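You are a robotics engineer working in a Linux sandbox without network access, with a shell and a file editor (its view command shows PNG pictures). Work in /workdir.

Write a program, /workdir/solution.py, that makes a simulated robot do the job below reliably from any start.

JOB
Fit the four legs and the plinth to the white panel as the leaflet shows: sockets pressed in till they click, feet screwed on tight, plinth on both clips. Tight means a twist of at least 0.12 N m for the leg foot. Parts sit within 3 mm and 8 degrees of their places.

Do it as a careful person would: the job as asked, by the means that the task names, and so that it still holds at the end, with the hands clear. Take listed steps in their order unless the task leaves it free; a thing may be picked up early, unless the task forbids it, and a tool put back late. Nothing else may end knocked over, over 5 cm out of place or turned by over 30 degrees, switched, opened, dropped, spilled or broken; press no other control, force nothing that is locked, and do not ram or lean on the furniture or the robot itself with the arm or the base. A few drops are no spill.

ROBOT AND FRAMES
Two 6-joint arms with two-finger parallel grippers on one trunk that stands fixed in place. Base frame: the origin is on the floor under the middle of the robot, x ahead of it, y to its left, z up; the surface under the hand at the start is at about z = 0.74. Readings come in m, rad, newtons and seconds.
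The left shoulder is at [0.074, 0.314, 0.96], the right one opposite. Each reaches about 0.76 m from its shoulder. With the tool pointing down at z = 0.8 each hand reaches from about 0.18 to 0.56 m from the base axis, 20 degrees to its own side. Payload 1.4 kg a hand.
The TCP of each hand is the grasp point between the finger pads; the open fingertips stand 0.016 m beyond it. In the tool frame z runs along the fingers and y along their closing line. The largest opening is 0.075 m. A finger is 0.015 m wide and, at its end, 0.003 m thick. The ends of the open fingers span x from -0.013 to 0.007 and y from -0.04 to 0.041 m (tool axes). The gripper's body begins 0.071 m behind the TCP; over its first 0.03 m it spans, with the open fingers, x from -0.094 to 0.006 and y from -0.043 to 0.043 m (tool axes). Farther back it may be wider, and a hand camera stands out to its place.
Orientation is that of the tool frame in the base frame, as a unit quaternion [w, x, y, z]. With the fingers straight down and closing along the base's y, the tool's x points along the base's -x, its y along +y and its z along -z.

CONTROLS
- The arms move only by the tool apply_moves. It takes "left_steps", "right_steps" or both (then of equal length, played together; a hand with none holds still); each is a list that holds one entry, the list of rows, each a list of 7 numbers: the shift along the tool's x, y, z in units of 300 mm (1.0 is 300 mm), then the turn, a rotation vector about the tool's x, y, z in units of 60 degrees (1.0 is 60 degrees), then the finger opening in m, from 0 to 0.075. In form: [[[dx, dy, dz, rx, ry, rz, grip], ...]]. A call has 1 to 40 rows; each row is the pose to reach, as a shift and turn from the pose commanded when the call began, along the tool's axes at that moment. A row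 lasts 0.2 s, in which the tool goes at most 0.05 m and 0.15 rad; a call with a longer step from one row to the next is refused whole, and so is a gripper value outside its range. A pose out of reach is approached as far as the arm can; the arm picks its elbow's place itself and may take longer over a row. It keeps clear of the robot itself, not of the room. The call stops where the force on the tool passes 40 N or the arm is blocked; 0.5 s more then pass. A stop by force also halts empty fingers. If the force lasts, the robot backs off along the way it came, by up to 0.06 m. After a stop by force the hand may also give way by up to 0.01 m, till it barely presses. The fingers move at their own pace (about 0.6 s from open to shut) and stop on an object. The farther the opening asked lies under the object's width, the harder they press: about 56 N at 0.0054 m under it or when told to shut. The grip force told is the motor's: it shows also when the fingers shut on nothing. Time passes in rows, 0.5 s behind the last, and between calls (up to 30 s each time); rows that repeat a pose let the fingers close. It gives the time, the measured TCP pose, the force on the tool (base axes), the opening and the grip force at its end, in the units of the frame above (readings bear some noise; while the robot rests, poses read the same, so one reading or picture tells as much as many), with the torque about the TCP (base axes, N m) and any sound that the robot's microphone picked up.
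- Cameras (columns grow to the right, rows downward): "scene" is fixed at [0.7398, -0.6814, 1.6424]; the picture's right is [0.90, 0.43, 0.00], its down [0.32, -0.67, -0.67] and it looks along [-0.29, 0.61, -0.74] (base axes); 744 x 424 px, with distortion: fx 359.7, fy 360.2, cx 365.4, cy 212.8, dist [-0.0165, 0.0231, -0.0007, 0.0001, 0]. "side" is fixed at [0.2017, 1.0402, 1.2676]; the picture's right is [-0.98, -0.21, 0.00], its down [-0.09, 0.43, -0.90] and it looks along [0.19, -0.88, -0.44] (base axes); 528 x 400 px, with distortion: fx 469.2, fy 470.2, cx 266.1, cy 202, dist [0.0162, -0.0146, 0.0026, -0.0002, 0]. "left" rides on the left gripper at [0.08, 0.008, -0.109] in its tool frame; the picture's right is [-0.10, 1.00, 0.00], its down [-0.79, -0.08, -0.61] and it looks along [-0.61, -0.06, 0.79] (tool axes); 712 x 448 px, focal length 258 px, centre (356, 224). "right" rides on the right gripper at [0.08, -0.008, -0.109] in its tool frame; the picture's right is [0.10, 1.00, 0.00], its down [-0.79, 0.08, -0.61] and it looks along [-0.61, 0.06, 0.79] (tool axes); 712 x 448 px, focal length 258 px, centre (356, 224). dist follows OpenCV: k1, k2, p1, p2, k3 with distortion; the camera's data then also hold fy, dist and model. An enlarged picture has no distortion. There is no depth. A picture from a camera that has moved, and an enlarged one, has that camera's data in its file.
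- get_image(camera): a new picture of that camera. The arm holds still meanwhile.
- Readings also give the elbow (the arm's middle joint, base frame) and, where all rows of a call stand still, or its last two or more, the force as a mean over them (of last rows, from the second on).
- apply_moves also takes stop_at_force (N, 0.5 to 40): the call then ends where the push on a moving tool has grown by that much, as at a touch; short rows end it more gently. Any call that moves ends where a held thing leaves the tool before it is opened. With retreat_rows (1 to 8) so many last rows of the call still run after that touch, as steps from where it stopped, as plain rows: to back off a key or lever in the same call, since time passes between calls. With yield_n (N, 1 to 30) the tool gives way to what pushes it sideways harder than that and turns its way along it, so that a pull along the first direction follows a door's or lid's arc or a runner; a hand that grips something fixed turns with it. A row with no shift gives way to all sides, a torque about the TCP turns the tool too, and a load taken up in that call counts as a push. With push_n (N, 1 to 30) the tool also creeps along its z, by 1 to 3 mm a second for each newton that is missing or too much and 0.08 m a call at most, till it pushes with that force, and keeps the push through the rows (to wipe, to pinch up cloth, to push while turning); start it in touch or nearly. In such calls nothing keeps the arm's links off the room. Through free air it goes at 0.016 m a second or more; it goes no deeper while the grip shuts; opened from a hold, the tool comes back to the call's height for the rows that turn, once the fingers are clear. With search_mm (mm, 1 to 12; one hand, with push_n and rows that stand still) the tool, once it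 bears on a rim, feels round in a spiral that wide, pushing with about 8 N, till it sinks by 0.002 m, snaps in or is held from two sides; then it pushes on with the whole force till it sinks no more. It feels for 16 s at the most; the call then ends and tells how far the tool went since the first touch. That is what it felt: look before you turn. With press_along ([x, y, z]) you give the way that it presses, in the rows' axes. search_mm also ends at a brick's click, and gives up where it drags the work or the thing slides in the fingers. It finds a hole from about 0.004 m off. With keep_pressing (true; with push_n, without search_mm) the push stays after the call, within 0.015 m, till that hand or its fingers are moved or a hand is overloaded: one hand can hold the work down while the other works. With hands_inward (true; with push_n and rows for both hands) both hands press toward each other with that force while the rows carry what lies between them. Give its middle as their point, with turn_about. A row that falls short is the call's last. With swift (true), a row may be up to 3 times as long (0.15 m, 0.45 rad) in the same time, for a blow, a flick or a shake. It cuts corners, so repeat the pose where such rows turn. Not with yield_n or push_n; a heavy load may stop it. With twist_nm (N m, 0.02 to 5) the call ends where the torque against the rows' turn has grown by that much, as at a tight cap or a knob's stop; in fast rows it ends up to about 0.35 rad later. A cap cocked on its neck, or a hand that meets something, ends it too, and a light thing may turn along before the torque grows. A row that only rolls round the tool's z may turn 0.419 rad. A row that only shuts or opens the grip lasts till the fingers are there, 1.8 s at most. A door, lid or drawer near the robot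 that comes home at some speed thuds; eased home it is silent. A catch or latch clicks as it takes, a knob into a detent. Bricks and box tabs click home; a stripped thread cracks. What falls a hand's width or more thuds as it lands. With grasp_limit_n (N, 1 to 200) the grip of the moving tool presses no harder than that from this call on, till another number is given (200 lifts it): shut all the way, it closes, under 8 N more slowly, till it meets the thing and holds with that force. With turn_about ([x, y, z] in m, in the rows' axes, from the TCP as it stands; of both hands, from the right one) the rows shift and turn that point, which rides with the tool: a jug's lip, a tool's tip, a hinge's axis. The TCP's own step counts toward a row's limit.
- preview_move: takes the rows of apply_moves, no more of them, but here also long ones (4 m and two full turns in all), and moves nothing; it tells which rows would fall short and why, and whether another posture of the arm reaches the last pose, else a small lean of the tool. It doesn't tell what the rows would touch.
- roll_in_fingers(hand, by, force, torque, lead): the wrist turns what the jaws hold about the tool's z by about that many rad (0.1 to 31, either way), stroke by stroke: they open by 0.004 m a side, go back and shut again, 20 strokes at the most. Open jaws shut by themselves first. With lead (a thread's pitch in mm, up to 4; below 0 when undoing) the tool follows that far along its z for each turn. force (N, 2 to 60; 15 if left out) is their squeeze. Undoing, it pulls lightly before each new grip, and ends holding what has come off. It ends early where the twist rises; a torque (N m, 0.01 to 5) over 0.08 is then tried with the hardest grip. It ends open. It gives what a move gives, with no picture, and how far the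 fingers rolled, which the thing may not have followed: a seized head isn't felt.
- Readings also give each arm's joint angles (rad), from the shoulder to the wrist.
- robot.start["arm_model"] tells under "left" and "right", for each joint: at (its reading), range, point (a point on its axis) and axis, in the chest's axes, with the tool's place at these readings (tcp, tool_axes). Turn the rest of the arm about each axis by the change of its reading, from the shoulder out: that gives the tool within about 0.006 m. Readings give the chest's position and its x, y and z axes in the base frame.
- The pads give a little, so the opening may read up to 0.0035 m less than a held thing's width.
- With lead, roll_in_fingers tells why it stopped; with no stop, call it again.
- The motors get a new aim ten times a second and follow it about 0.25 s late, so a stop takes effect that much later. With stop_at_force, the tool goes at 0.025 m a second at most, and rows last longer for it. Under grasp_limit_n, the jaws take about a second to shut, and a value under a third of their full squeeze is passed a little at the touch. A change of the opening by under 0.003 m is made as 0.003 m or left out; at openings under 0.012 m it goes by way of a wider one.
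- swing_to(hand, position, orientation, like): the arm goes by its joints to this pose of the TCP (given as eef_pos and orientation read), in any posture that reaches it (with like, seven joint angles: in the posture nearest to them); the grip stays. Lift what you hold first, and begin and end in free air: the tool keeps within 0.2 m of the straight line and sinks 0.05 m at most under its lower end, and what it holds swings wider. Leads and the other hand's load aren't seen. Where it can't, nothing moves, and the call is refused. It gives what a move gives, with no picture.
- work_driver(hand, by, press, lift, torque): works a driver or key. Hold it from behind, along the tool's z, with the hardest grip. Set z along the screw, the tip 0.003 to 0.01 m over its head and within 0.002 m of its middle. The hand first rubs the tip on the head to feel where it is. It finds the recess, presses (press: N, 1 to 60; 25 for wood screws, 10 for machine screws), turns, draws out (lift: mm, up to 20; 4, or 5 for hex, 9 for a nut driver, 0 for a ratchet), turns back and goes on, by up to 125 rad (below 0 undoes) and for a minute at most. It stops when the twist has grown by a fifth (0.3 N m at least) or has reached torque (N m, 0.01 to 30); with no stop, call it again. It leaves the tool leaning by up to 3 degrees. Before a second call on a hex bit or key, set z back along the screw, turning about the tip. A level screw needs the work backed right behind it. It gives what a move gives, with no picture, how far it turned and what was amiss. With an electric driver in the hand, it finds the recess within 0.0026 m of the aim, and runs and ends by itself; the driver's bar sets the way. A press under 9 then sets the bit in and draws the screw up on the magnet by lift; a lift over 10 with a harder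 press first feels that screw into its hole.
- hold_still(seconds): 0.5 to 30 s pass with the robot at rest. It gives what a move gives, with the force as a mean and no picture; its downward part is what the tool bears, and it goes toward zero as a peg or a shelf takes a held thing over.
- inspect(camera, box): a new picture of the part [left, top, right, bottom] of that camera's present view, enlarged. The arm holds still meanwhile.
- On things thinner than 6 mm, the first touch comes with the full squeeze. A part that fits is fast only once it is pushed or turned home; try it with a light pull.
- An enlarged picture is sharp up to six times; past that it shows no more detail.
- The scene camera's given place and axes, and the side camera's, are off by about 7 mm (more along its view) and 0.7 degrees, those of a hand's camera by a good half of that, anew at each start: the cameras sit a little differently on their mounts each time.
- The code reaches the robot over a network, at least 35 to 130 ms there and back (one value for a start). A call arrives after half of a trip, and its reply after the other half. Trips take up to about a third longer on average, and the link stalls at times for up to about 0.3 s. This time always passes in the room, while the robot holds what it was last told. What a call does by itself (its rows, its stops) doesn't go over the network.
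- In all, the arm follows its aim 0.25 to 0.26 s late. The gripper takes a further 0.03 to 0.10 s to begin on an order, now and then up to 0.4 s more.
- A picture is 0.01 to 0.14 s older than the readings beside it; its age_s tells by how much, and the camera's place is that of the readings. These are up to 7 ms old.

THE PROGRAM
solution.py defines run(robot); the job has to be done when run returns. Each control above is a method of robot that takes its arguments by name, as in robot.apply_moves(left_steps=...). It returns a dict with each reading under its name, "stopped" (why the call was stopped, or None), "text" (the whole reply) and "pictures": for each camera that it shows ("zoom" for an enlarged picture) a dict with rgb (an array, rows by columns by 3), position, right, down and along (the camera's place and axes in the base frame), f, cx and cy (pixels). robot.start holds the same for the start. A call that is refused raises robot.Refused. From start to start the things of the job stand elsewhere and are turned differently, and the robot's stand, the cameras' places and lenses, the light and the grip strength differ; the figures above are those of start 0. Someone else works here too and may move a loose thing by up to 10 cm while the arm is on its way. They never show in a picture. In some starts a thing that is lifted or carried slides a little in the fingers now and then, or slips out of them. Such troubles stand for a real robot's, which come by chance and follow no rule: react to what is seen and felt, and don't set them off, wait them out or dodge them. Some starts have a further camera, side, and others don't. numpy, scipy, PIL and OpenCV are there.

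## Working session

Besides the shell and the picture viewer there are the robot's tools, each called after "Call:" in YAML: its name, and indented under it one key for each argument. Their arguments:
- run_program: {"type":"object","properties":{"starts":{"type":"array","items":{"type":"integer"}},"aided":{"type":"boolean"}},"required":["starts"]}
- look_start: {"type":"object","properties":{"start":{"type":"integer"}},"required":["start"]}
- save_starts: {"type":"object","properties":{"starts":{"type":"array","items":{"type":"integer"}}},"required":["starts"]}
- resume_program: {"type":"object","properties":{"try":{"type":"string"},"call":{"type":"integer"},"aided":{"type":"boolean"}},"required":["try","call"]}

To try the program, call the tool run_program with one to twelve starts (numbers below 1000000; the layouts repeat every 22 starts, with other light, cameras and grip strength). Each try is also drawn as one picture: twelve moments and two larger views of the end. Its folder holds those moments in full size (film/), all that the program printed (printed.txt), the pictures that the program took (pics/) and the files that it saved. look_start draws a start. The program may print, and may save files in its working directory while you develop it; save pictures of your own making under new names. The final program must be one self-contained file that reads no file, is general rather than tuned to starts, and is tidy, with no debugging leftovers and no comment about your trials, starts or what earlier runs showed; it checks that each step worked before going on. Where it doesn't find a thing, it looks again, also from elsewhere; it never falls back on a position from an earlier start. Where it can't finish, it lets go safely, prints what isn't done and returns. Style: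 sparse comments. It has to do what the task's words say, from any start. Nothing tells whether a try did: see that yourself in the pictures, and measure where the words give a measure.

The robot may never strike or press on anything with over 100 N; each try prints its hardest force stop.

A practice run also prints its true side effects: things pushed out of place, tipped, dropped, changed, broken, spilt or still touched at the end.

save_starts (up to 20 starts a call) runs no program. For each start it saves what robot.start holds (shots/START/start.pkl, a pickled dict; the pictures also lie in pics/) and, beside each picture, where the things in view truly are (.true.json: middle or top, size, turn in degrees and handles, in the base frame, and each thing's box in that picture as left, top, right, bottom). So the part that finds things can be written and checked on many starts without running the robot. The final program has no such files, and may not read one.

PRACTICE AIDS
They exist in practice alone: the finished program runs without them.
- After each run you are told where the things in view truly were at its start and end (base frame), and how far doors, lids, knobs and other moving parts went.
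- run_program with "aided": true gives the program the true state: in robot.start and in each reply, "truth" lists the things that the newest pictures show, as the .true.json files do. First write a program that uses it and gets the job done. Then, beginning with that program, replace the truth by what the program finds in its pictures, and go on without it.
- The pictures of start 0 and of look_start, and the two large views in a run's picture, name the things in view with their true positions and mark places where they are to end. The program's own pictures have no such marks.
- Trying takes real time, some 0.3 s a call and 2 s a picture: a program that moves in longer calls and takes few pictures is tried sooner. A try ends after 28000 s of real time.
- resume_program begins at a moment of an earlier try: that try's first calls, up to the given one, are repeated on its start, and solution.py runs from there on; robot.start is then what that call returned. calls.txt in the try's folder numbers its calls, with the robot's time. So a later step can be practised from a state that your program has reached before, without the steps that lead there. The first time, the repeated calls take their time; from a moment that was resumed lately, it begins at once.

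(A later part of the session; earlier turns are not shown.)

```bash
cd /workdir; cat dev/p9_steps.py
```

```text
# ---------------------------------------------------------------- the steps

SOCKET_LOW = -9.5
TUBE_LOW = SOCKET_LOW + SOCKET_FLOOR
# For each part: what it goes onto, its height over the panel when home, how far it slides there (mm).
SEATS = {"socket": ("panel", SOCKET_LOW, -SOCKET_LOW),
         "tube": ("socket", TUBE_LOW, SOCKET_TOP - SOCKET_FLOOR),
         "clip": ("tube", SOCKET_LOW + SOCKET_TOP, TUBE_TOP + SOCKET_FLOOR - SOCKET_TOP),
         "foot": ("tube", TUBE_LOW + TUBE_TOP - STEM, STEM)}
HOVER = 0.06
# How a part enters: its slant in degrees, how far its seat gives way, and the depth that shows it is in (mm).
ENTRIES = {"socket": (8, 0, 3.5), "tube": (5, 0, 3.5), "clip": (-6, 8, 4.2), "foot": (0, 0, 3.5)}
# Offsets (mm, toward the arm and across) at which a part is tried, in three rounds.
TRIES = [[(0, 0), (0, 1.5), (0, -1.5)], [(0, 0), (2, 0), (-2, 0)], [(0, 3), (0, -3), (2, 2), (2, -2), (-2, 2), (-2, -2)]]
THREAD, THREAD_TURNS = 0.012, 4.15
# The turning fingers slip on the foot at about 0.35 N m; the other hand must feel at least TIGHT.
TURNING_GRIP, TIGHT = 14, 0.2
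PLINTH_BACK, PLINTH_WEIGHT, OVER_CLIPS = 0.1006, 4.0, 0.034


class Job(Bench):
    """The steps of the leaflet."""

    def home(self, kind, hole=None):
        return self.panel.T @ pose(PLINTH_BACK * X if kind == "plinth" else np.r_[hole, SEATS[kind][1]] * MM)

    # Getting a part into its seat.

    def sight_seat(self, arm, kind, hole, anew):
        """Measures the place where the held part has to enter, and the part anew if asked; gives that place."""
        under, _, slide = SEATS[kind]
        support = self.panel if under == "panel" else self.legs[hole][under]
        local = np.r_[hole, 0] * MM if under == "panel" else support.points[:, 2].max() * Z
        seen, mouth = Body(under, support.T), support.T @ pose(local)
        arm.held.T = arm.T @ arm.hold
        if anew or under != "panel":
            view = self.close_up(arm, arm.held, Body("mouth", mouth, [Round(-30, 0, 25, BLACK)]))
        if anew:
            self.check_hold(arm, view)
        if under == "panel":
            view = arm.look()
        view.hidden.append(arm.held)
        spreads = {"panel": [4, 4, 1, 0.3, 0.3, 1], "socket": [4, 4, 1, 0.5, 0.5, 1], "tube": [5, 5, 1, 2, 2, 1]}[under]
        others = [body for body in self.near(support) if body is not arm.held]
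        found, count, _ = refine(seen, [view], hinged(seen, mouth, spreads), others, (8, 5, 3, 1.5, 1, 0.7), step=2 * MM)
        log("seat", under, "%.2f" % found, count, (gap(mouth, seen.T @ pose(local)) * 1e3).round(1))
        view.hidden.pop()
        show(view, [seen, arm.held], others, "seat")
        if found < 0.4 or count < 25:
            raise Trouble(f"the place for the {kind} is not to be seen")
        if under == "panel":
            self.shift_panel(seen.T)
        else:
            support.T = seen.T
        return apply(seen.T, local)

    def enter(self, arm, mouth, R, aside):
        """Tries to get the held part's end into or over the mouth. It is slanted so that its low edge dips, and drawn to the wall."""
        slant, play, depth = ENTRIES[arm.held.kind]
        inward = unit((arm.base - mouth) * [1, 1, 0])
        across, arc = np.cross(Z, inward), arm.rates()[:, 1]
        target = mouth + (aside[0] - 2 * (slant != 0)) * MM * inward + aside[1] * MM * across
        slanted = turn(across * slant * DEG) @ R
        arm.glide(pose(target + 0.007 * arc / arc[2], slanted) @ inv(arm.hold), 0.2)
        arm.trim(target)
        arm.lower(mouth[2] - 0.006)
        log("  poke", ((arm.tip - mouth) @ np.c_[inward, across, Z] * 1e3).round(1))
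        for drag in (0.7, 1.4, 2.1, 2.8, 3.5, 4, 4) if slant else (0, 0):
            gone = (arm.tip - target) @ inward
            if arm.tip[2] < mouth[2] - depth * MM or gone > 0.007 + 1.5 * play * MM:
                break
            at = target + max(gone, min(gone + 0.003, play * MM)) * inward
            arm.bear(pose([*at[:2], arm.tip[2] - 0.002], slanted), drag * inward - 2.5 * Z)
            log("  drag", ((arm.tip - mouth) @ np.c_[inward, across, Z] * 1e3).round(1), arm.force)
        if arm.tip[2] < mouth[2] - depth * MM:
            if arm.held.kind == "socket":
                return True
            for _ in range(3):
                at = arm.tip + (mouth - arm.tip) * (play > 0) / 2
                arm.bear(pose([*at[:2], arm.tip[2] - 0.004], R), -1.5 * Z)
                log("  sink", ((arm.tip - mouth) @ np.c_[inward, across, Z] * 1e3).round(1), arm.force)
                if arm.tip[2] < mouth[2] - 0.008:
                    return True
        arm.ease()
        arm.glide(nudged(arm.T, (mouth[2] + 0.01 - arm.tip[2]) * Z), 0.2)
        return False

    def insert(self, kind, hole, span=0):
        """Fetches a part and gets its end into or onto its seat; gives the arm and the part's pose when home."""
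        slide = SEATS[kind][2] * MM
        rises = (slide / 2, slide + 0.01, slide + HOVER)
        end = self.options(kind, self.home(kind, hole), rises, reserve=0.3)
        arm = self.fetch(kind, ndimage.minimum_filter1d(end, 2 * span + 1, mode="wrap").max(2))
        for tries in TRIES:
            home = self.turned(arm, [self.home(kind, hole)], rises, span)
            self.tried[1:] = [(arm, home @ inv(arm.hold))]
            self.travel(arm, arm.joints(nudged(home, (slide + HOVER) * Z) @ inv(arm.hold)))
            mouth, R = self.sight_seat(arm, kind, hole, True), home[:3, :3]
            arm.glide(pose(mouth + 0.014 * Z, R) @ inv(arm.hold), 0.3)
            if kind != "foot":
                mouth = self.sight_seat(arm, kind, hole, False)
            for aside in tries:
                if self.enter(arm, mouth, R, aside):
                    arm.held.T, arm.held.fitted, self.legs[hole][kind] = self.home(kind, hole), True, arm.held
                    return arm, pose([*(mouth if kind == "clip" else arm.tip)[:2], mouth[2] - slide], R)
        raise Trouble(f"the {kind} doesn't go in")

    def regrip(self, part, home):
        """Takes hold of a part that is in its seat, so that it can be brought home; gives the arm and that pose."""
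        rating = np.minimum(*(self.options(part.kind, T, (), part) for T in (part.T, home)))
        if not np.isfinite(rating.max()):
            raise Trouble(f"the {part.kind} can't be gripped again")
        side, k, heading = np.unravel_index(rating.argmax(), rating.shape)
        arm, (tools, widths) = self.arms[side], grasps(part.kind)
        self.park(self.other(arm))
        self.take(arm, part, tools[k, heading], widths[k])
        return arm, pose([*arm.tip[:2], home[2, 3]], (home @ tools[k, heading] @ arm.hold)[:3, :3])

    def begin(self, kind, hole, span=0):
        if kind in self.legs[hole]:
            return self.regrip(self.legs[hole][kind], self.home(kind, hole))
        return self.insert(kind, hole, span)

    def finish(self, arm, hole, over=0.0):
        """Lets go of the part and sees that it stands in its place, or so far over it."""
        part = arm.held
        arm.ease()
        self.let_go(arm)
        part.T = home = nudged(self.home(part.kind, hole), over * Z)
        self.relook(arm, part)
        if part.T[2, 3] - home[2, 3] > 0.004:
            raise Trouble(f"the {part.kind} stands too high")

    def fit_socket(self, hole):
        arm, home = self.begin("socket", hole)
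        for force in (4, 9, 14, 18, 22, 26, 30, 34, 38):
            arm.bear(pose([*home[:2, 3], arm.tip[2] - MM], home[:3, :3]), -force * Z)
            log("  press", force, ((arm.tip - home[:3, 3]) * 1e3).round(1), arm.force)
            if arm.heard("snap"):
                break
        else:
            raise Trouble("the socket didn't click")
        arm.bear(home, -2 * Z)
        self.finish(arm, hole)

    def slide_home(self, arm, home, force):
        arm.glide(nudged(home, 0.002 * Z) @ inv(arm.hold), 0.22)
        log("  slid", ((arm.tip - home[:3, 3]) * 1e3).round(1), arm.force)
        for push in (force, 2 * force, 3 * force):
            arm.bear(pose([*home[:2, 3], min(arm.tip[2], home[2, 3] + 0.004) - MM], home[:3, :3]), -push * Z)
            log("  press", ((arm.tip - home[:3, 3]) * 1e3).round(1), arm.force)
            if arm.tip[2] < home[2, 3] + MM:
                break

    def fit_tube(self, hole):
        arm, home = self.begin("tube", hole)
        self.slide_home(arm, home, 6)
        self.finish(arm, hole)

    def fit_clip(self, hole):
        arm, home = self.begin("clip", hole)
        self.slide_home(arm, home, 2)
        self.finish(arm, hole)

    # Screwing.

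    def swing(self, arm, frame, start, end, push=None):
        """Leads the hand round the frame's axis from one heading to another."""
        headings = np.linspace(start, end, int(abs(end - start) / 8) + 2)[1:]
        path = arm.joints(np.array([frame @ pose(R=turn(Z * heading * DEG)) for heading in headings]) @ inv(arm.hold))
        arm.follow(path, 1.0 if push is None else 0.9, push=push)

    def take_foot(self, arm, hole, tool, heading, approach, limit=FULL_GRIP):
        """Grips the foot on its tube; gives the frame to turn it about."""
        foot = self.legs[hole]["foot"]
        self.take(arm, foot, pose(R=turn(Z * heading * DEG)) @ tool, 0.051, approach, limit)
        arm.hold = inv(tool)
        return pose(foot.T[:3, 3], self.panel.T[:3, :3])

    def plan_run_in(self, hole):
        """The hand and grasp that turn the foot best, and the headings between which they do."""
        tools, bodies = self.home("foot", hole) @ FOOT_TURNS, self.bodies(*self.legs[hole].values()) + FIXTURES
        rating = np.array([ratings(arm, tools, 0.051, bodies, (THREAD,), 0.25) for arm in self.arms])
        spans = range(2, 9)
        rating = np.array([ndimage.minimum_filter1d(rating, 2 * span + 1, mode="wrap") + 0.8 * np.log(span) for span in spans])
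        if not np.isfinite(rating.max()):
            raise Trouble("no hand finds room to turn the foot")
        span, side, row, heading = np.unravel_index(rating.argmax(), rating.shape)
        log("run in", self.arms[side].side, "tilt", 8 * row, "span", 20 * spans[span], "%.2f" % rating.max())
        return self.arms[side], FOOT_TURNS[row, 0], 10 * (heading + spans[span]), 10 * (heading - spans[span])

    def fit_foot(self, hole):
        """Sets a foot into its tube and runs it in; the push keeps the tube from turning along."""
        if "foot" not in self.legs[hole]:
            arm, home = self.insert("foot", hole, 2)
            arm.glide(nudged(home, THREAD * Z) @ inv(arm.hold), 0.2)
            self.swing(arm, nudged(home, THREAD * Z), 0, -20, -6 * Z)
            log("  rests", ((arm.tip - home[:3, 3]) * 1e3).round(1), arm.force)
            self.finish(arm, hole, THREAD)
        arm, tool, start, end = self.plan_run_in(hole)
        self.park(self.other(arm))
        frame, floor = self.take_foot(arm, hole, tool, start, APPROACH), self.home("foot", hole)[2, 3]
        strokes = int(np.ceil(THREAD_TURNS * 360 / (start - end)))
        end, top = start - THREAD_TURNS * 360 / strokes, frame[2, 3]
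        for done in range(strokes):
            if done:
                arm.work_fingers(0.067)
                self.swing(arm, frame, end, start)
                arm.work_fingers(0.0)
            if abs(arm.width - 0.05) > 0.004:
                raise Lost("the fingers missed the foot")
            frame[2, 3] = max(top - THREAD * (done + 1) / strokes, floor)
            self.swing(arm, frame, start, end, -9 * Z)
            log("  stroke", ((arm.tip - frame[:3, 3]) * 1e3).round(1), arm.force, arm.twist, arm.width)
        self.let_go(arm)
        self.legs[hole]["foot"].T = self.home("foot", hole)

    def plan_tightening(self, hole):
        """The hand that holds the tube and its grasp; the grasp of the other hand and its middle heading."""
        leg, best = self.legs[hole], (-np.inf,)
        holds, turns = self.home("tube", hole) @ TUBE_HOLDS, self.home("foot", hole) @ FOOT_TURNS
        for holder in self.arms:
            turner = self.other(holder)
            first = ratings(holder, holds, 0.034, self.bodies(leg["tube"]) + FIXTURES, (), 0.2, FROM_THE_SIDE)
            first -= self.doubts(holder, holds)
            for at in zip(*np.unravel_index(np.argsort(-first, None)[:25], first.shape)):
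                if first[at] > best[0] - 0.5:
                    bodies = self.bodies(*leg.values()) + FIXTURES + as_obstacle(holder, holder.joints(holds[at]), 0.04)
                    second = ratings(turner, turns, 0.051, bodies, (), 0.2, FROM_THE_SIDE) - self.doubts(turner, turns)
                    second = ndimage.minimum_filter1d(second, 5, mode="wrap")
                    row, heading = np.unravel_index(second.argmax(), second.shape)
                    value = min(first[at], second.max()) + 0.1 * (first[at] + second.max())
                    if value > best[0]:
                        best = value, holder, TUBE_HOLDS[at], FOOT_TURNS[row, 0], 10 * heading
        if not np.isfinite(best[0]):
            raise Trouble("the hands find no room to tighten the foot")
        log("tightening", best[1].side, "%.2f" % best[0], "holder tilt %.0f" % (np.arccos(-best[2][2, 2]) / DEG), "turner tilt %.0f" % (np.arccos(-best[3][2, 2]) / DEG))
        return best[1:]

    def settle(self, hole):
        for kind in ("tube", "foot"):
            self.legs[hole][kind].T = self.home(kind, hole)

    def tighten(self, hole):
        """One hand holds the tube and feels the twist, while the other turns the foot till its fingers slip."""
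        self.settle(hole)
        holder, hold, tool, middle = self.plan_tightening(hole)
        turner = self.other(holder)
        self.park(turner)
        self.take(holder, self.legs[hole]["tube"], hold, 0.034, FROM_THE_SIDE)
        frame = self.take_foot(turner, hole, tool, middle + 20, FROM_THE_SIDE, TURNING_GRIP)
        holder.note(turner.reply)
        unloaded, felt = holder.twist, []
        while len(felt) < 50:
            self.swing(turner, frame, middle + 20, middle - 20)
            holder.note(turner.reply)
            felt.append(unloaded - holder.twist)
            log("  twist %.2f %.2f" % (felt[-1], turner.twist), turner.reply[turner.side + "_finger_force"], ((turner.tip - frame[:3, 3]) * 1e3).round(1))
            if len(felt) > 1 and min(felt[-2:]) > TIGHT:
                break
            turner.work_fingers(0.067, TURNING_GRIP)
            self.swing(turner, frame, middle - 20, middle + 20)
            turner.work_fingers(0.0, TURNING_GRIP)
        else:
            raise Trouble("the foot doesn't get tight")
        for arm in (turner, holder):
            self.let_go(arm)
            self.park(arm)
        self.settle(hole)
```

```bash
cd /workdir; cat dev/p1_math.py dev/p2_shapes.py
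```

```text
"""Fits four legs and a plinth to the panel: sockets, tubes, clips, feet, plinth."""
import copy
import functools
import itertools

import cv2
import numpy as np
from scipy import ndimage
from scipy.linalg import block_diag
from scipy.optimize import least_squares
from scipy.spatial import ConvexHull
from scipy.spatial.transform import Rotation

MM = 0.001
DEG = np.pi / 180
TABLE = 0.74
X, Y, Z = np.eye(3)


class Trouble(Exception):
    """A step did not work; it may be tried again."""


class Lost(Trouble):
    """A part is not where it was thought to be."""


class Slipped(Lost):
    """The held part has left the fingers."""


# ---------------------------------------------------------------- poses

def norm(v):
    return np.linalg.norm(v, axis=-1)


def unit(v):
    return v / np.maximum(norm(v), 1e-12)[..., None]


def turn(w):
    return cv2.Rodrigues(np.asarray(w, float))[0]


def turn_of(R):
    return Rotation.from_matrix(R[..., :3, :3]).as_rotvec()


def pose(p=(0, 0, 0), R=None):
    T = np.eye(4)
    T[:3, 3] = p
    if R is not None:
        T[:3, :3] = R
    return T


def inv(T):
    return pose(-T[:3, :3].T @ T[:3, 3], T[:3, :3].T)


def apply(T, points):
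    return np.asarray(points, float) @ T[:3, :3].T + T[:3, 3]


def nudged(T, shift=(0, 0, 0), w=(0, 0, 0)):
    """T shifted and turned about its own origin, along the world's axes."""
    return pose(T[:3, 3] + shift, turn(w) @ T[:3, :3])


def gap(A, B):
    """The shift and turn that take A to B."""
    return np.r_[B[:3, 3] - A[:3, 3], turn_of(B[:3, :3] @ A[:3, :3].T)]


def between(A, B, t):
    d = gap(A, B) * t
    return nudged(A, d[:3], d[3:])


def onto(a, b):
    """The shortest turn that takes direction a to b."""
    c = np.cross(a, b)
    return (unit(c) if norm(c) > 1e-9 else X) * np.arctan2(norm(c), a @ b)


def lean(T):
    return np.arccos(np.clip(T[2, 2], -1, 1))


def wrap(angle):
    return (angle + np.pi) % (2 * np.pi) - np.pi


def ring(n):
    t = np.arange(n) * 2 * np.pi / n
    return np.c_[np.cos(t), np.sin(t), np.zeros(n)]


# ---------------------------------------------------------------- arm kinematics

DOWN = np.diag([-1.0, 1.0, -1.0])
LINKS = np.array([[0, 0, 0], [0.02, 0, 0], [0, 0, 0.264], [0.245, 0, 0.06], [0, 0, -0.074], [0, 0, 0]])
AXES = [2, 1, 1, 1, 0, 2]
TCP = np.array([0.044, 0, 0.1663])
LOW = np.array([-2.0, -1.1, -1.17, -2.9, -1.4, -1.95])
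HIGH = np.array([2.0, 1.9, 1.36, -0.15, 1.4, 1.95])
STIFFNESS = np.array([80.0, 80, 80, 10, 10, 10])


def pointing(heading, tilt=0.0):
    """Tool axes with the fingers down, then tilted up toward the heading."""
    return turn(Z * heading) @ turn(-Y * tilt) @ DOWN


def chain(base, q):
    """Tool poses, joint places and joint axes for joint angles q (..., 6)."""
    q = np.asarray(q, float)
    R = np.broadcast_to(np.eye(3), q.shape[:-1] + (3, 3)).copy()
    p = base
    places, axes = [], []
    for i, k in enumerate(AXES):
        p = p + R @ LINKS[i]
        places.append(p)
        axes.append(R[..., k].copy())
        c, s = np.cos(q[..., i, None]), np.sin(q[..., i, None])
        a, b = R[..., (k + 1) % 3].copy(), R[..., (k + 2) % 3].copy()
        R[..., (k + 1) % 3], R[..., (k + 2) % 3] = c * a + s * b, c * b - s * a
    T = np.zeros(q.shape[:-1] + (4, 4))
    T[..., :3, :3] = R @ DOWN
    T[..., :3, 3] = p + T[..., :3, :3] @ TCP
    T[..., 3, 3] = 1
    return T, np.stack(places, -2), np.stack(axes, -2)


def joints_for(base, T):
    """Joint angles for tool poses T (..., 4, 4); NaN out of reach."""
    R = T[..., :3, :3]
    w = T[..., :3, 3] - R @ TCP - base
    yaw = np.arctan2(w[..., 1], w[..., 0])
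    c, s = np.cos(yaw)[..., None], np.sin(yaw)[..., None]
    M = R @ DOWN
    m0, m1 = c * M[..., 0, :] + s * M[..., 1, :], c * M[..., 1, :] - s * M[..., 0, :]
    pitch = np.arctan2(m0[..., 2], M[..., 2, 2])
    r = np.hypot(w[..., 0], w[..., 1]) - LINKS[1, 0] - LINKS[4, 2] * np.sin(pitch)
    h = w[..., 2] - LINKS[4, 2] * np.cos(pitch)
    upper, fore = norm(LINKS[2:4])
    cos = (r * r + h * h - upper ** 2 - fore ** 2) / (2 * upper * fore)
    bend = np.arccos(np.where(abs(cos) <= 1, cos, np.nan))
    shoulder = np.arctan2(r, h) - np.arctan2(fore * np.sin(bend), upper + fore * cos)
    elbow = bend - np.arctan2(LINKS[3, 0], LINKS[3, 2])
    return np.stack([yaw, shoulder, elbow, pitch - shoulder - elbow,
                     np.arcsin(np.clip(-m1[..., 2], -1, 1)), np.arctan2(m1[..., 0], m1[..., 1])], -1)


def slack(q):
    """How far the joints stay from their ends; below zero where q can't be had."""
    return np.nan_to_num(np.minimum(q - LOW, HIGH - q), nan=-9.0).min(-1)


def own_weight(base, q):
    """Rough torque of the arm's own weight on each joint."""
    T, places, axes = chain(base, q)
    middles = [(places[..., i, :] + places[..., i + 1, :]) / 2 for i in (1, 2, 3, 4)]
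    middles.append(places[..., 5, :] + 0.07 * T[..., :3, 2])
    torque = np.zeros(np.shape(q))
    for i, (weight, middle) in enumerate(zip((14.4, 9.6, 4.6, 3.9, 5.9), middles), 2):
        arm = middle[..., None, :] - places[..., :i, :]
        torque[..., :i] += weight * (arm[..., 0] * axes[..., :i, 1] - arm[..., 1] * axes[..., :i, 0])
    return torque


# ---------------------------------------------------------------- shapes

BLACK, GREY, IVORY = np.array([80.0, 79, 84]), np.array([118.0, 118, 124]), np.array([235.0, 226, 196])
WHITE, BLUE, GREEN = np.array([240.0, 238, 232]), np.array([65.0, 95, 170]), np.array([175.0, 195, 165])
WOOD, HOLE = np.array([165.0, 140, 102]), np.array([85.0, 65, 45])


class Round:
    """A cylinder or sleeve on the z axis; sizes in mm."""

    def __init__(self, low, high, outer, colour, inner=0.0, at=(0, 0)):
        self.low, self.high, self.outer, self.inner = (v * MM for v in (low, high, outer, inner))
        self.colour, self.side, self.at = colour, colour * 0.55, np.r_[at, 0] * MM

    def hit(self, o, d):
        """Distance along each ray from o, the surface's normal, and how much light gets there."""
        o = o - self.at
        a, b = (d[:, :2] ** 2).sum(1) + 1e-12, d[:, :2] @ o[:2]

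        def span(r):
            root = b * b - a * (o[:2] @ o[:2] - r * r)
            root = np.sqrt(np.where(root > 0, root, np.nan))
            return (-b - root) / a, (-b + root) / a

        t0, t1 = (self.low - o[2]) / (d[:, 2] + 1e-12), (self.high - o[2]) / (d[:, 2] + 1e-12)
        near, far = span(self.outer)
        cap = np.minimum(t0, t1)
        t, out = np.maximum(near, cap), np.minimum(far, np.maximum(t0, t1))
        wall, bore = near > cap, np.zeros(len(d), bool)
        if self.inner:
            near, far = span(self.inner)
            bore = (near < t) & (far > t)
            t = np.where(bore, far, t)
        t = np.where((t < out) & (t > 0), t, np.inf)
        radial = unit((o + np.minimum(t, 9)[:, None] * d) * [1, 1, 0]) * np.where(bore, -1, 1)[:, None]
        return t, np.where((wall | bore)[:, None], radial, -np.sign(d[:, 2:]) * Z), np.where(bore, 0.7, 1.0)

    def edges(self, eye, step):
        points, tangents = [], []
        heights = (self.high, self.low) if self.high - self.low > MM else (self.high,)
        for r in filter(None, (self.outer, self.inner)):
            c = ring(int(np.clip(2 * np.pi * r / step, 14, 90)))
            points += [c * r + Z * z for z in heights]
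            tangents += [np.cross(Z, c)] * len(heights)
        eye = (eye - self.at) * [1, 1, 0]
        if norm(eye) > self.outer and self.high - self.low > 2 * step:
            z = np.arange(self.low + step, self.high - step / 2, step)[:, None]
            for sign in (1, -1):
                points.append(turn(Z * sign * np.arccos(self.outer / norm(eye))) @ unit(eye) * self.outer + z * Z)
                tangents.append(Z + 0 * z)
        return np.vstack(points) + self.at, np.vstack(tangents)

    def distance(self, p):
        r = np.hypot(p[..., 0] - self.at[0], p[..., 1] - self.at[1]) - self.outer
        h = np.maximum(self.low - p[..., 2], p[..., 2] - self.high)
        return np.hypot(np.maximum(r, 0), np.maximum(h, 0)) + np.minimum(np.maximum(r, h), 0)

    @functools.cache
    def skin(self, step):
        heights = np.linspace(self.low, self.high, int((self.high - self.low) / step) + 2)
        return np.vstack([ring(14) * self.outer + Z * z for z in heights]) + self.at


class Block:
    """The convex hull of some corners; sizes in mm."""

    def __init__(self, corners, colour, side=None):
        self.corners = np.array(corners, float) * MM
        self.colour, self.side = colour, colour * 0.6 if side is None else side
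        self.planes = np.unique(ConvexHull(self.corners).equations.round(7) + 0.0, axis=0)
        on = abs(self.corners @ self.planes[:, :3].T + self.planes[:, 3]) < 1e-6
        self.lines = [(self.corners[i], self.corners[j]) for i, j in itertools.combinations(range(len(on)), 2)
                      if (on[i] & on[j]).sum() > 1]
        self.known = {}

    def hit(self, o, d):
        rate = d @ self.planes[:, :3].T + 1e-12
        t = -(self.planes[:, :3] @ o + self.planes[:, 3]) / rate
        entry = np.where(rate < 0, t, -np.inf)
        near, far = entry.max(1), np.where(rate > 0, t, np.inf).min(1)
        return np.where((near < far) & (near > 0), near, np.inf), self.planes[entry.argmax(1), :3], np.ones(len(d))

    def edges(self, eye, step):
        if step not in self.known:
            points, tangents = [np.zeros((0, 3))], [np.zeros((0, 3))]
            for a, b in self.lines:
                n = min(int(norm(b - a) / step + 0.5), 50)
                points.append(a + (np.arange(n)[:, None] + 1) / (n + 1) * (b - a))
                tangents.append(np.tile(unit(b - a), (n, 1)))
            self.known[step] = np.vstack(points), np.vstack(tangents)
        return self.known[step]

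    def distance(self, p):
        return (p @ self.planes[:, :3].T + self.planes[:, 3]).max(-1)

    def skin(self, step):
        return np.vstack([self.corners, self.edges(None, step)[0]])


def box(x, y, z, colour=BLACK, side=None):
    return Block(list(itertools.product(x, y, z)), colour, side)


class Body:
    """A rigid thing: its kind, its solids and its pose."""

    def __init__(self, kind, T, solids=None):
        self.kind, self.T, self.solids = kind, T, solids or SHAPES[kind]
        self.fitted, self.found = False, 1.0
        self.points = np.vstack([s.skin(10 * MM) for s in self.solids])
        self.centre = (self.points.min(0) + self.points.max(0)) / 2
        self.radius = norm(self.points - self.centre).max()

    @property
    def middle(self):
        return apply(self.T, self.centre)

    def distance(self, points):
        local = apply(inv(self.T), points)
        return np.min([s.distance(local) for s in self.solids], 0)


HOLES = [(65, 100), (65, -100), (-95, 100), (-95, -100)]
PEG, SOCKET_FLOOR, SOCKET_TOP, TUBE_TOP, CLIP_TOP, STEM, FOOT_TOP = 11, 15, 41, 126, 16, 24, 44
SLOT_HEIGHT, PLINTH_TOP = 40, 145

SHAPES = {
    "panel": [box((-135, 135), (-150, 150), (-18, 0), WHITE, WOOD * 0.9),
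              box((123, 133), (-148, 148), (0, 0.02), BLUE)] + [Round(0, 0.02, 7.7, HOLE, at=at) for at in HOLES],
    "socket": [Round(0, PEG, 7, BLACK), Round(PEG, SOCKET_FLOOR, 27.9, BLACK),
               Round(SOCKET_FLOOR, SOCKET_TOP, 21.45, BLACK, 18.4)],
    "tube": [Round(0, 94, 16.9, BLACK), Round(94, TUBE_TOP, 16.9, BLACK, 11.65)],
    "clip": [Round(0, CLIP_TOP, 21, IVORY, 18.5), box((20, 31.5), (-4, 4), (0, CLIP_TOP), IVORY),
             Block([(x, s * y, z) for x in (31.5, 34.5) for s in (1, -1)
                    for y, z in ((5, 0), (10, 5), (10, 11), (5, 16))], IVORY)],
    "foot": [Round(0, STEM, 9.6, BLACK), Round(STEM, 32, 15, BLACK), Round(32, FOOT_TOP, 25.5, GREY)],
    "plinth": [box((0, 16), (-150, 150), (0, PLINTH_TOP), GREEN)] + [
        box(x, (c + s * y0, c + s * y1), (SLOT_HEIGHT - h, SLOT_HEIGHT + h))
        for c in (100, -100) for s in (1, -1)
        for x, y0, y1, h in (((-7.8, -5.2), 5.6, 14.2, 17.7), ((-5.2, 0), 11.5, 14.2, 17.7),
                             ((-1.3, 0), 14.2, 25.8, 9.8))],
    "block": [box((-77, 77), (-77, 77), (0, 18), WOOD)],
    "high block": [box((-77, 77), (-77, 77), (0, 24), WOOD)],
    "rest": [box((-31, 47), (-62, 62), (-8, 28), WOOD)],
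    "link": [Round(-40, 40, 42, BLACK)],
}


def fingers(width, grow=0.0):
    """The two fingers in the tool frame, each in a lower and an upper piece."""
    sections = ((16, -6, 3), (-25, -32, 11), (-48, -55, 20), (-58, -93, 25), (-71, -93, 25))
    return [Block([(x, s * y, z + (grow if z > 0 else 0)) for z, back, thick in piece
                   for x in (7 + grow, back - grow) for y in (width / 2 / MM - grow, width / 2 / MM + thick + grow)],
                  BLACK * 0.7) for s in (1, -1) for piece in (sections[:3], sections[2:])]


HOUSING = [box((-94, 7), (-46, 46), (-101, -68)), Round(-200, -101, 31, BLACK, at=(-44, 0))]
CAMERA_ARM = [box((72, 104), (-20, 20), (-135, -103)), box((-15, 72), (-12, 12), (-124, -113))]
```

```bash
cd /workdir; cat dev/p4_arm.py dev/p5_room.py
```

```text
# ---------------------------------------------------------------- one arm

FRICTION = np.array([3, 13, 15, 11, 9, 9]) * 1e-3
# Spread of what the readings miss: joint zeros, flex, play, base shift and tilt, camera shift and turn.
READING_ERRORS = np.array([20, 20, 20, 60, 50, 50, 0.01, 2, 3, 10, 20, 0.01, 2, 1, 1, 1, 1.5, 1.5,
                           12, 12, 5, 6, 10, 0.01, 4, 4, 4, 10, 10, 10]) * 1e-3
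WIDEST, FULL_GRIP = 0.075, 200


def camera_pose(picture):
    axes = np.array([picture["right"], picture["down"], picture["along"]]).T
    return pose(picture["position"], Rotation.from_matrix(axes).as_matrix())


class Arm:
    """Moves one arm in true room coordinates and takes pictures with its camera."""

    def __init__(self, robot, side):
        self.robot, self.side, self.sign = robot, side, 1 if side == "left" else -1
        self.base = np.array([0.06, 0.3 * self.sign, 0.96])
        self.errors, self.sightings = np.zeros(len(READING_ERRORS)), []
        self.q, self.way, self.aim = None, np.zeros(6), None
        self.lag = {1: FRICTION.copy(), -1: -FRICTION}
        self.held, self.hold, self.grip, self.limit = None, pose(), WIDEST, FULL_GRIP
        self.span, self.way_out, self.load, self.borne = 0.0, (), 0.0, np.zeros(6)
        self.note(robot.start)
        self.lens = robot.start["pictures"][side]
        camera, tool = camera_pose(self.lens), chain(self.base, self.q)[0]
        self.mount = pose([0.08, 0.008 * self.sign, -0.1095], (inv(tool) @ camera)[:3, :3])
        self.skew = (tool @ self.mount)[:3, 3] - camera[:3, 3]

    def note(self, reply):
        self.reply, self.width = reply, reply[self.side + "_gripper_width"]
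        self.force, self.twist = np.array(reply[self.side + "_contact_force"]), reply[self.side + "_torque"][2]
        R = Rotation.from_quat(np.roll(reply[self.side + "_orientation"], -1)).as_matrix()
        self.arrive(pose(reply[self.side + "_eef_pos"], R))

    def arrive(self, T):
        q = joints_for(self.base, T)
        if np.isfinite(q).all():
            if self.q is not None:
                self.way = np.where(abs(q - self.q) > 0.006, np.sign(q - self.q), self.way)
            self.q = q

    # The true hand differs from the readings; a few pictures of the panel tell how.

    def truly(self, q, way=0.0, errors=None):
        e = self.errors if errors is None else errors
        q = q + e[:6] + e[6:12] * own_weight(self.base, q) + e[12:18] * way
        return pose(self.base + e[18:21], turn(e[21:24])) @ chain(np.zeros(3), q)[0]

    def joints(self, T):
        e = self.errors
        q = joints_for(np.zeros(3), inv(pose(self.base + e[18:21], turn(e[21:24]))) @ T) - e[:6]
        return q - e[6:12] * own_weight(self.base, q)

    def true_mount(self, errors=None):
        e = self.errors if errors is None else errors
        return nudged(self.mount, e[24:27], e[27:30])

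    @property
    def play(self):
        return self.errors[12:18]

    @property
    def links(self):
        """The joint angles with the play of the gears added."""
        return self.q + self.play * self.way

    @property
    def T(self):
        return self.truly(self.q, self.way)

    def calibrate(self, panel, movable):
        """Fits the reading errors to the sightings of the panel, and its place too if it is movable."""
        q, way, seen, root = (np.array(v) for v in zip(*self.sightings))

        def placed(x):
            return nudged(panel.T, x[-3:] * [1, 1, 0], Z * x[-1]) if movable else panel.T

        def misses(x):
            errors = x[:-3] * READING_ERRORS
            found, P = self.truly(q, way, errors) @ self.true_mount(errors) @ seen, placed(x)
            miss = np.c_[found[:, :3, 3] - P[:3, 3], turn_of(found[:, :3, :3] @ P[:3, :3].T)]
            miss = (root @ miss[..., None]).ravel()
            return np.r_[miss / (1 + miss ** 2 / 9) ** 0.25, x]

        x = least_squares(misses, np.r_[self.errors / READING_ERRORS, 0, 0, 0], method="lm").x
        self.errors, panel.T = x[:-3] * READING_ERRORS, placed(x)

    # Pictures.

    def own_bodies(self, T):
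        return [Body("hand", T, fingers(self.width, 1.5)), Body("hand", T, HOUSING)]

    def look(self, points=None):
        """A picture from the hand, enlarged round the points if some are given."""
        if points is None:
            picture = self.robot.get_image(camera=self.side)["pictures"][self.side]
        else:
            whole = View(self.lens, self.T @ self.true_mount())
            pixels = whole.project(points)[0]
            low, high = np.clip([pixels.min(0), pixels.max(0)], 0, whole.size)
            half = whole.size * np.clip(((high - low) / whole.size).max(), 1 / 6, 1) / 2
            middle = np.clip((low + high) / 2, half, whole.size - half)
            frame = [int(round(v)) for v in (*(middle - half), *(middle + half))]
            picture = self.robot.inspect(camera=self.side, box=frame)["pictures"]["zoom"]
        self.arrive(nudged(camera_pose(picture), self.skew) @ inv(self.mount))
        view = View(picture, self.T @ self.true_mount(), self.own_bodies(self.T))
        view.q, view.way, view.width = self.q, self.way, self.width
        return view

    # Motion.

    def call(self, name, **arguments):
        try:
            self.note(getattr(self.robot, name)(**arguments))
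        except self.robot.Refused as refusal:
            raise Trouble(f"{name} was refused: {refusal}") from None
        stopped = self.reply["stopped"] or ("fell short" if " short" in self.reply["text"] else "")
        if stopped:
            self.aim = None
        if "left the tool" in stopped:
            self.held, self.load = None, 0.0
            raise Slipped("a part slipped out of the fingers")
        return stopped

    def take_aim(self):
        """Makes the command known again after a stop."""
        T = chain(self.base, self.q)[0]
        try:
            self.call("swing_to", hand=self.side, position=T[:3, 3].tolist(),
                      orientation=np.roll(Rotation.from_matrix(T[:3, :3]).as_quat(), 1).tolist())
        except Slipped:
            raise
        except Trouble:
            pass
        self.aim, self.borne = joints_for(self.base, T), np.zeros(6)

    def command(self, aims, grip=None, **options):
        """Sends one row for each set of joint angles; tells why the arm stopped early, if it did."""
        if self.aim is None:
            self.take_aim()
        self.grip = self.grip if grip is None else grip
        aims = np.array(aims)
        while len(aims):
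            steps = inv(chain(self.base, self.aim)[0]) @ chain(self.base, aims[:40])[0]
            turns = turn_of(steps)
            n = max(1, int(np.cumprod(norm(turns) < 1.5).sum()))
            rows = np.c_[steps[:n, :3, 3] / 0.3, turns[:n] / (60 * DEG), np.full(n, self.grip)]
            stopped = self.call("apply_moves", **{self.side + "_steps": [rows.tolist()]}, **options)
            if stopped:
                return stopped
            self.aim, aims = aims[n - 1], aims[n:]
        return ""

    def paced(self, path, speed):
        """Rows along a path of joint angles that start and end gently."""
        path = np.array(path)
        dense = np.vstack([np.linspace(a, b, 12, endpoint=False) for a, b in zip(path, path[1:])] + [path[-1:]])
        T = chain(self.base, dense)[0]
        shifts = norm(np.diff(T[:, :3, 3], axis=0))
        turns = norm(turn_of(T[1:, :3, :3] @ T[:-1, :3, :3].transpose(0, 2, 1)))
        length = np.r_[0, np.cumsum(np.maximum(shifts / 0.042, turns / 0.125) / speed + 1e-9)]
        n = int(np.ceil(length[-1] + 0.8)) if length[-1] > 0.5 else 1
        strides = np.r_[0.6, np.ones(n - 2), 0.6] if n > 1 else np.ones(1)
        at = np.cumsum(strides) / strides.sum() * length[-1]
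        return np.array([np.interp(at, length, joint) for joint in dense.T]).T

    def follow(self, path, speed=1.0, grip=None, push=None):
        """Leads the joints along a path, with the command far enough ahead to beat their friction.

        With push, the tip pushes with that force on the way, and eases off at the end.
        """
        if self.aim is None:
            self.take_aim()
        start, stuck, way = self.q, self.links, self.way
        aims, lead = [self.aim], self.aim - self.q - self.borne
        for q in self.paced([stuck, *path], speed * 0.9):
            moves = abs(q - stuck) > 0.002
            way, stuck = np.where(moves, np.sign(q - stuck), way), np.where(moves, q, stuck)
            lead = np.where(moves, np.where(way > 0, self.lag[1], self.lag[-1]), lead)
            aim = stuck - self.play * way + lead
            aims.append(aim + self.strain(q, 0 * Z if push is None else push))
        self.borne = self.strain(stuck, 0 * Z)
        if push is not None:
            aims.append(aim + self.borne)
        stopped = self.command([row for a, b in zip(aims, aims[1:]) for row in self.split(a, b)], grip)
        if stopped:
            raise Trouble(f"the {self.side} arm was stopped: {stopped}")
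        if not self.load and not (self.held and self.held.fitted):
            for sign, lag in self.lag.items():
                lag += ((way == sign) & (sign * (self.q - start) > 0.05)) * 0.25 * np.clip(
                    self.aim - self.q - lag, -0.008, 0.008)

    def split(self, a, b):
        step = gap(*chain(self.base, [a, b])[0])
        return np.linspace(a, b, int(max(norm(step[:3]) / 0.047, norm(step[3:]) / 0.135)) + 2)[1:]

    def line(self, T, start=None):
        """Joint angles along the straight way to T."""
        start = self.T if start is None else start
        n = int(norm(gap(start, T) * np.repeat([1, 0.2], 3)) / 0.02) + 1
        return self.joints(np.array([between(start, T, (i + 1) / n) for i in range(n)]))

    def glide(self, T, speed=0.5, push=None):
        path = self.line(T)
        if slack(path).min() < -0.06:
            raise Trouble("a pose is out of reach")
        self.follow(path, speed, push=push)

    def work_fingers(self, grip, limit=FULL_GRIP):
        if self.aim is None:
            self.take_aim()
        options, self.limit = {} if limit == self.limit else {"grasp_limit_n": limit}, limit
        self.command([self.aim] * 2, grip, **options)

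    # Fine work with the end of the held part.

    @property
    def tip(self):
        return (self.T @ self.hold)[:3, 3]

    def rates(self, q=None):
        """How the tip shifts with each joint."""
        T, places, axes = chain(self.base, self.q if q is None else q)
        return np.cross(axes, (T @ self.hold)[:3, 3] - places).T

    def strain(self, q, force):
        """How far the command must lead each joint to carry the load and push with the force."""
        return self.rates(q).T @ (force + self.load * Z) / STIFFNESS

    def trim(self, target):
        """Turns the wrist, whose steps are the finest, till the shoulder alone would lower the tip onto the target."""
        last = np.zeros(6)
        for _ in range(5):
            J = self.rates()
            onto_level = (np.eye(3) - np.outer(J[:, 1], Z) / J[2, 1])[:2]
            miss = onto_level @ (target - self.tip)
            log("trim", miss * 1e3, (self.tip - target)[2] * 1e3)
            if norm(miss) < 0.5 * MM:
                break
            step, aim = np.zeros(6), self.aim.copy()
            step[3:5] = np.linalg.solve(onto_level @ J[:, 3:5], miss)
            for k in np.flatnonzero(abs(step) > 0.0012):
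                fresh = self.q[k] + self.borne[k] + step[k] + 0.5 * self.lag[np.sign(step[k])][k]
                aim[k] = aim[k] + step[k] if step[k] * last[k] > 0 else fresh
            self.command(np.linspace(self.aim, aim, 3)[1:])
            last = step

    def lower(self, level):
        """Brings the tip to the level by the shoulder alone."""
        self.follow([self.links + np.eye(6)[1] * (level - self.tip[2]) / self.rates()[2, 1]], 0.2)

    def bear(self, T, force, rows=3):
        """Commands the held part to T, and so much farther that its tip pushes with the force."""
        if self.aim is None:
            self.take_aim()
        self.borne = self.strain(self.q, 0 * Z)
        aim = self.joints(T @ inv(self.hold)) - self.play * self.way + self.strain(self.q, force)
        step = aim - self.borne - self.q
        aim += (abs(step) > 0.002) * np.where(step > 0, self.lag[1], self.lag[-1]) * [1, 1, 1, 0.5, 0.5, 0.5]
        rows = np.linspace(self.aim, aim, rows + 1)
        if slack(aim) < -0.15 or self.command([row for a, b in zip(rows, rows[1:]) for row in self.split(a, b)]):
            raise Trouble("the arm can't press there")

    def ease(self):
        self.bear(self.T @ self.hold, 0 * Z)

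    def heard(self, sound):
        return any(line.startswith("heard") and sound in line for line in self.reply["text"].splitlines())


# ---------------------------------------------------------------- keeping clear

FIXTURES = [Body("robot", pose(), [box((-100, 159), (-424, 424), (700, 909))]),
            *(Body("robot", pose(), [Round(880, 1030, 62, BLACK, at=(60, y))]) for y in (300, -300)),
            Body("leaflet", pose(), [Block([(x, y, z) for y in (-900, 900) for x, z in
                                            ((745, 740), (860, 990), (950, 1500), (1100, 740))], WHITE)])]
UNSEEN = Body("unseen", pose(), [box((200, 800), (-750, 750), (740, 900))])
HAND_POINTS = np.vstack([solid.skin(16 * MM) for solid in HOUSING + CAMERA_ARM])
FINGER_POINTS = np.vstack([solid.skin(9 * MM) for solid in fingers(0.002)[::2]])


def arm_cloud(arm, q, width):
    """Points and their radii that cover the hand and the links behind it, for joint angles q (n, 6)."""
    T = arm.truly(q)
    _, places, axes = chain(arm.base + arm.errors[18:21], q + arm.errors[:6])
    hand = np.vstack([FINGER_POINTS, HAND_POINTS]) @ T[:, :3, :3].transpose(0, 2, 1) + T[:, None, :3, 3]
    hand[:, :len(FINGER_POINTS)] += np.sign(FINGER_POINTS[:, 1:2]) * (T[:, :3, 1] * np.c_[width / 2 - MM])[:, None]
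    motor = places[:, 4] + 0.045 * axes[:, 4]
    links = [places[:, 4], motor, (motor + places[:, 3]) / 2]
    links += [places[:, 3] + t * (places[:, 2] - places[:, 3]) for t in (0, 0.15, 0.3, 0.5, 0.75, 1)]
    radii = np.r_[np.zeros(hand.shape[1]), np.full(len(links), 0.042)]
    return np.concatenate([hand, np.stack(links, 1)], 1), radii


def clearance(points, radii, bodies, enough=0.04, table=True):
    """For each set of points (n, m, 3), the least distance to the table and the bodies."""
    radii, flat = np.broadcast_to(radii, points.shape[:2]).ravel(), points.reshape(-1, 3)
    columns, least = flat.T.copy(), np.minimum(flat[:, 2] - TABLE * table - radii, enough)
    for body in bodies:
        corners = apply(body.T, body.points)
        low, high = corners.min(0) - enough, corners.max(0) + enough
        near = np.flatnonzero((columns[1] + radii > low[1]) & (columns[1] - radii < high[1]))
        for k in (2, 0):
            near = near[(columns[k, near] + radii[near] > low[k]) & (columns[k, near] - radii[near] < high[k])]
        if len(near):
            least[near] = np.minimum(least[near], body.distance(flat[near]) - radii[near])
    return least.reshape(points.shape[:2]).min(1)


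def carried(arm, q, part, hold):
    T = arm.truly(q) @ hold
    return part.points @ T[:, :3, :3].transpose(0, 2, 1) + T[:, None, :3, 3]


def as_obstacle(arm, q, width):
    points, radii = arm_cloud(arm, q[None], width)
    links = [Body("link", pose(p)) for p in points[0][radii > 0]]
    return links + [Body("hand", arm.truly(q), fingers(width) + HOUSING + CAMERA_ARM)]


def route(arm, goal, bodies, start=None):
    """A way to the joint angles that keeps clear of the bodies, rising from the shoulder where need be."""
    start = arm.q if start is None else start

    def room(q):
        free = clearance(*arm_cloud(arm, q, arm.width), bodies)
        if arm.held:
            free = np.minimum(free, clearance(carried(arm, q, arm.held, arm.hold), 0.0, bodies))
        return free

    def raised(q, by):
        return np.maximum(q - by * np.array([0, 1, -0.25 * (by > 0.5), 0, 0, 0]), np.minimum(LOW, q))

    ends = np.array([start, goal])
    tight, spots = room(ends), arm.truly(ends)[:, :3, 3]
    best = -np.inf, None
    for up, down in sorted(itertools.product((0, 0.12, 0.25, 0.45, 0.7), repeat=2), key=sum):
        path = [start, raised(start, up), raised(goal, down), goal]
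        q = np.vstack([np.linspace(a, b, int(abs(b - a).max() / 0.05) + 2) for a, b in zip(path, path[1:])])
        away = norm(arm.truly(q)[:, None, :3, 3] - spots)
        wanted = np.minimum(0.03, (np.minimum(tight, 0.03) - 0.003 + 0.15 * away).min(1))
        spare = (room(q) - wanted).min()
        if spare > best[0]:
            best = spare, path[1:]
        if spare >= 0:
            break
    if best[0] < -0.015:
        raise Trouble(f"the {arm.side} arm finds no free way")
    return best[1]


def viewpoint(arm, target, heading, tilt, distance, aside=0.0):
    """Joint angles from which the camera sees the target, clear of the fingers."""
    R = pointing(heading, tilt)
    ray = arm.mount[:3, :3] @ unit(np.array([aside, -0.42, 1]))
    return arm.joints(pose(target - R @ (arm.mount[:3, 3] + ray * distance), R))


def bearing(arm, point):
    return np.arctan2(point[1] - arm.base[1], point[0] - arm.base[0])


def lookout(arm, target, aside, tilt, distance, bodies):
    """The viewpoint nearest to the one asked for that the arm can take with room to spare."""
    for more, farther in sorted(itertools.product(range(0, 50, 5), (0, 0.03, 0.06, 0.1, -0.04)),
                                key=lambda change: change[0] + 400 * abs(change[1])):
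        q = viewpoint(arm, target, bearing(arm, target) + aside * DEG, (tilt + more) * DEG, distance + farther)
        if slack(q) > 0.06 and clearance(*arm_cloud(arm, q[None], arm.width), bodies)[0] > 0.025:
            return q
    return None
```

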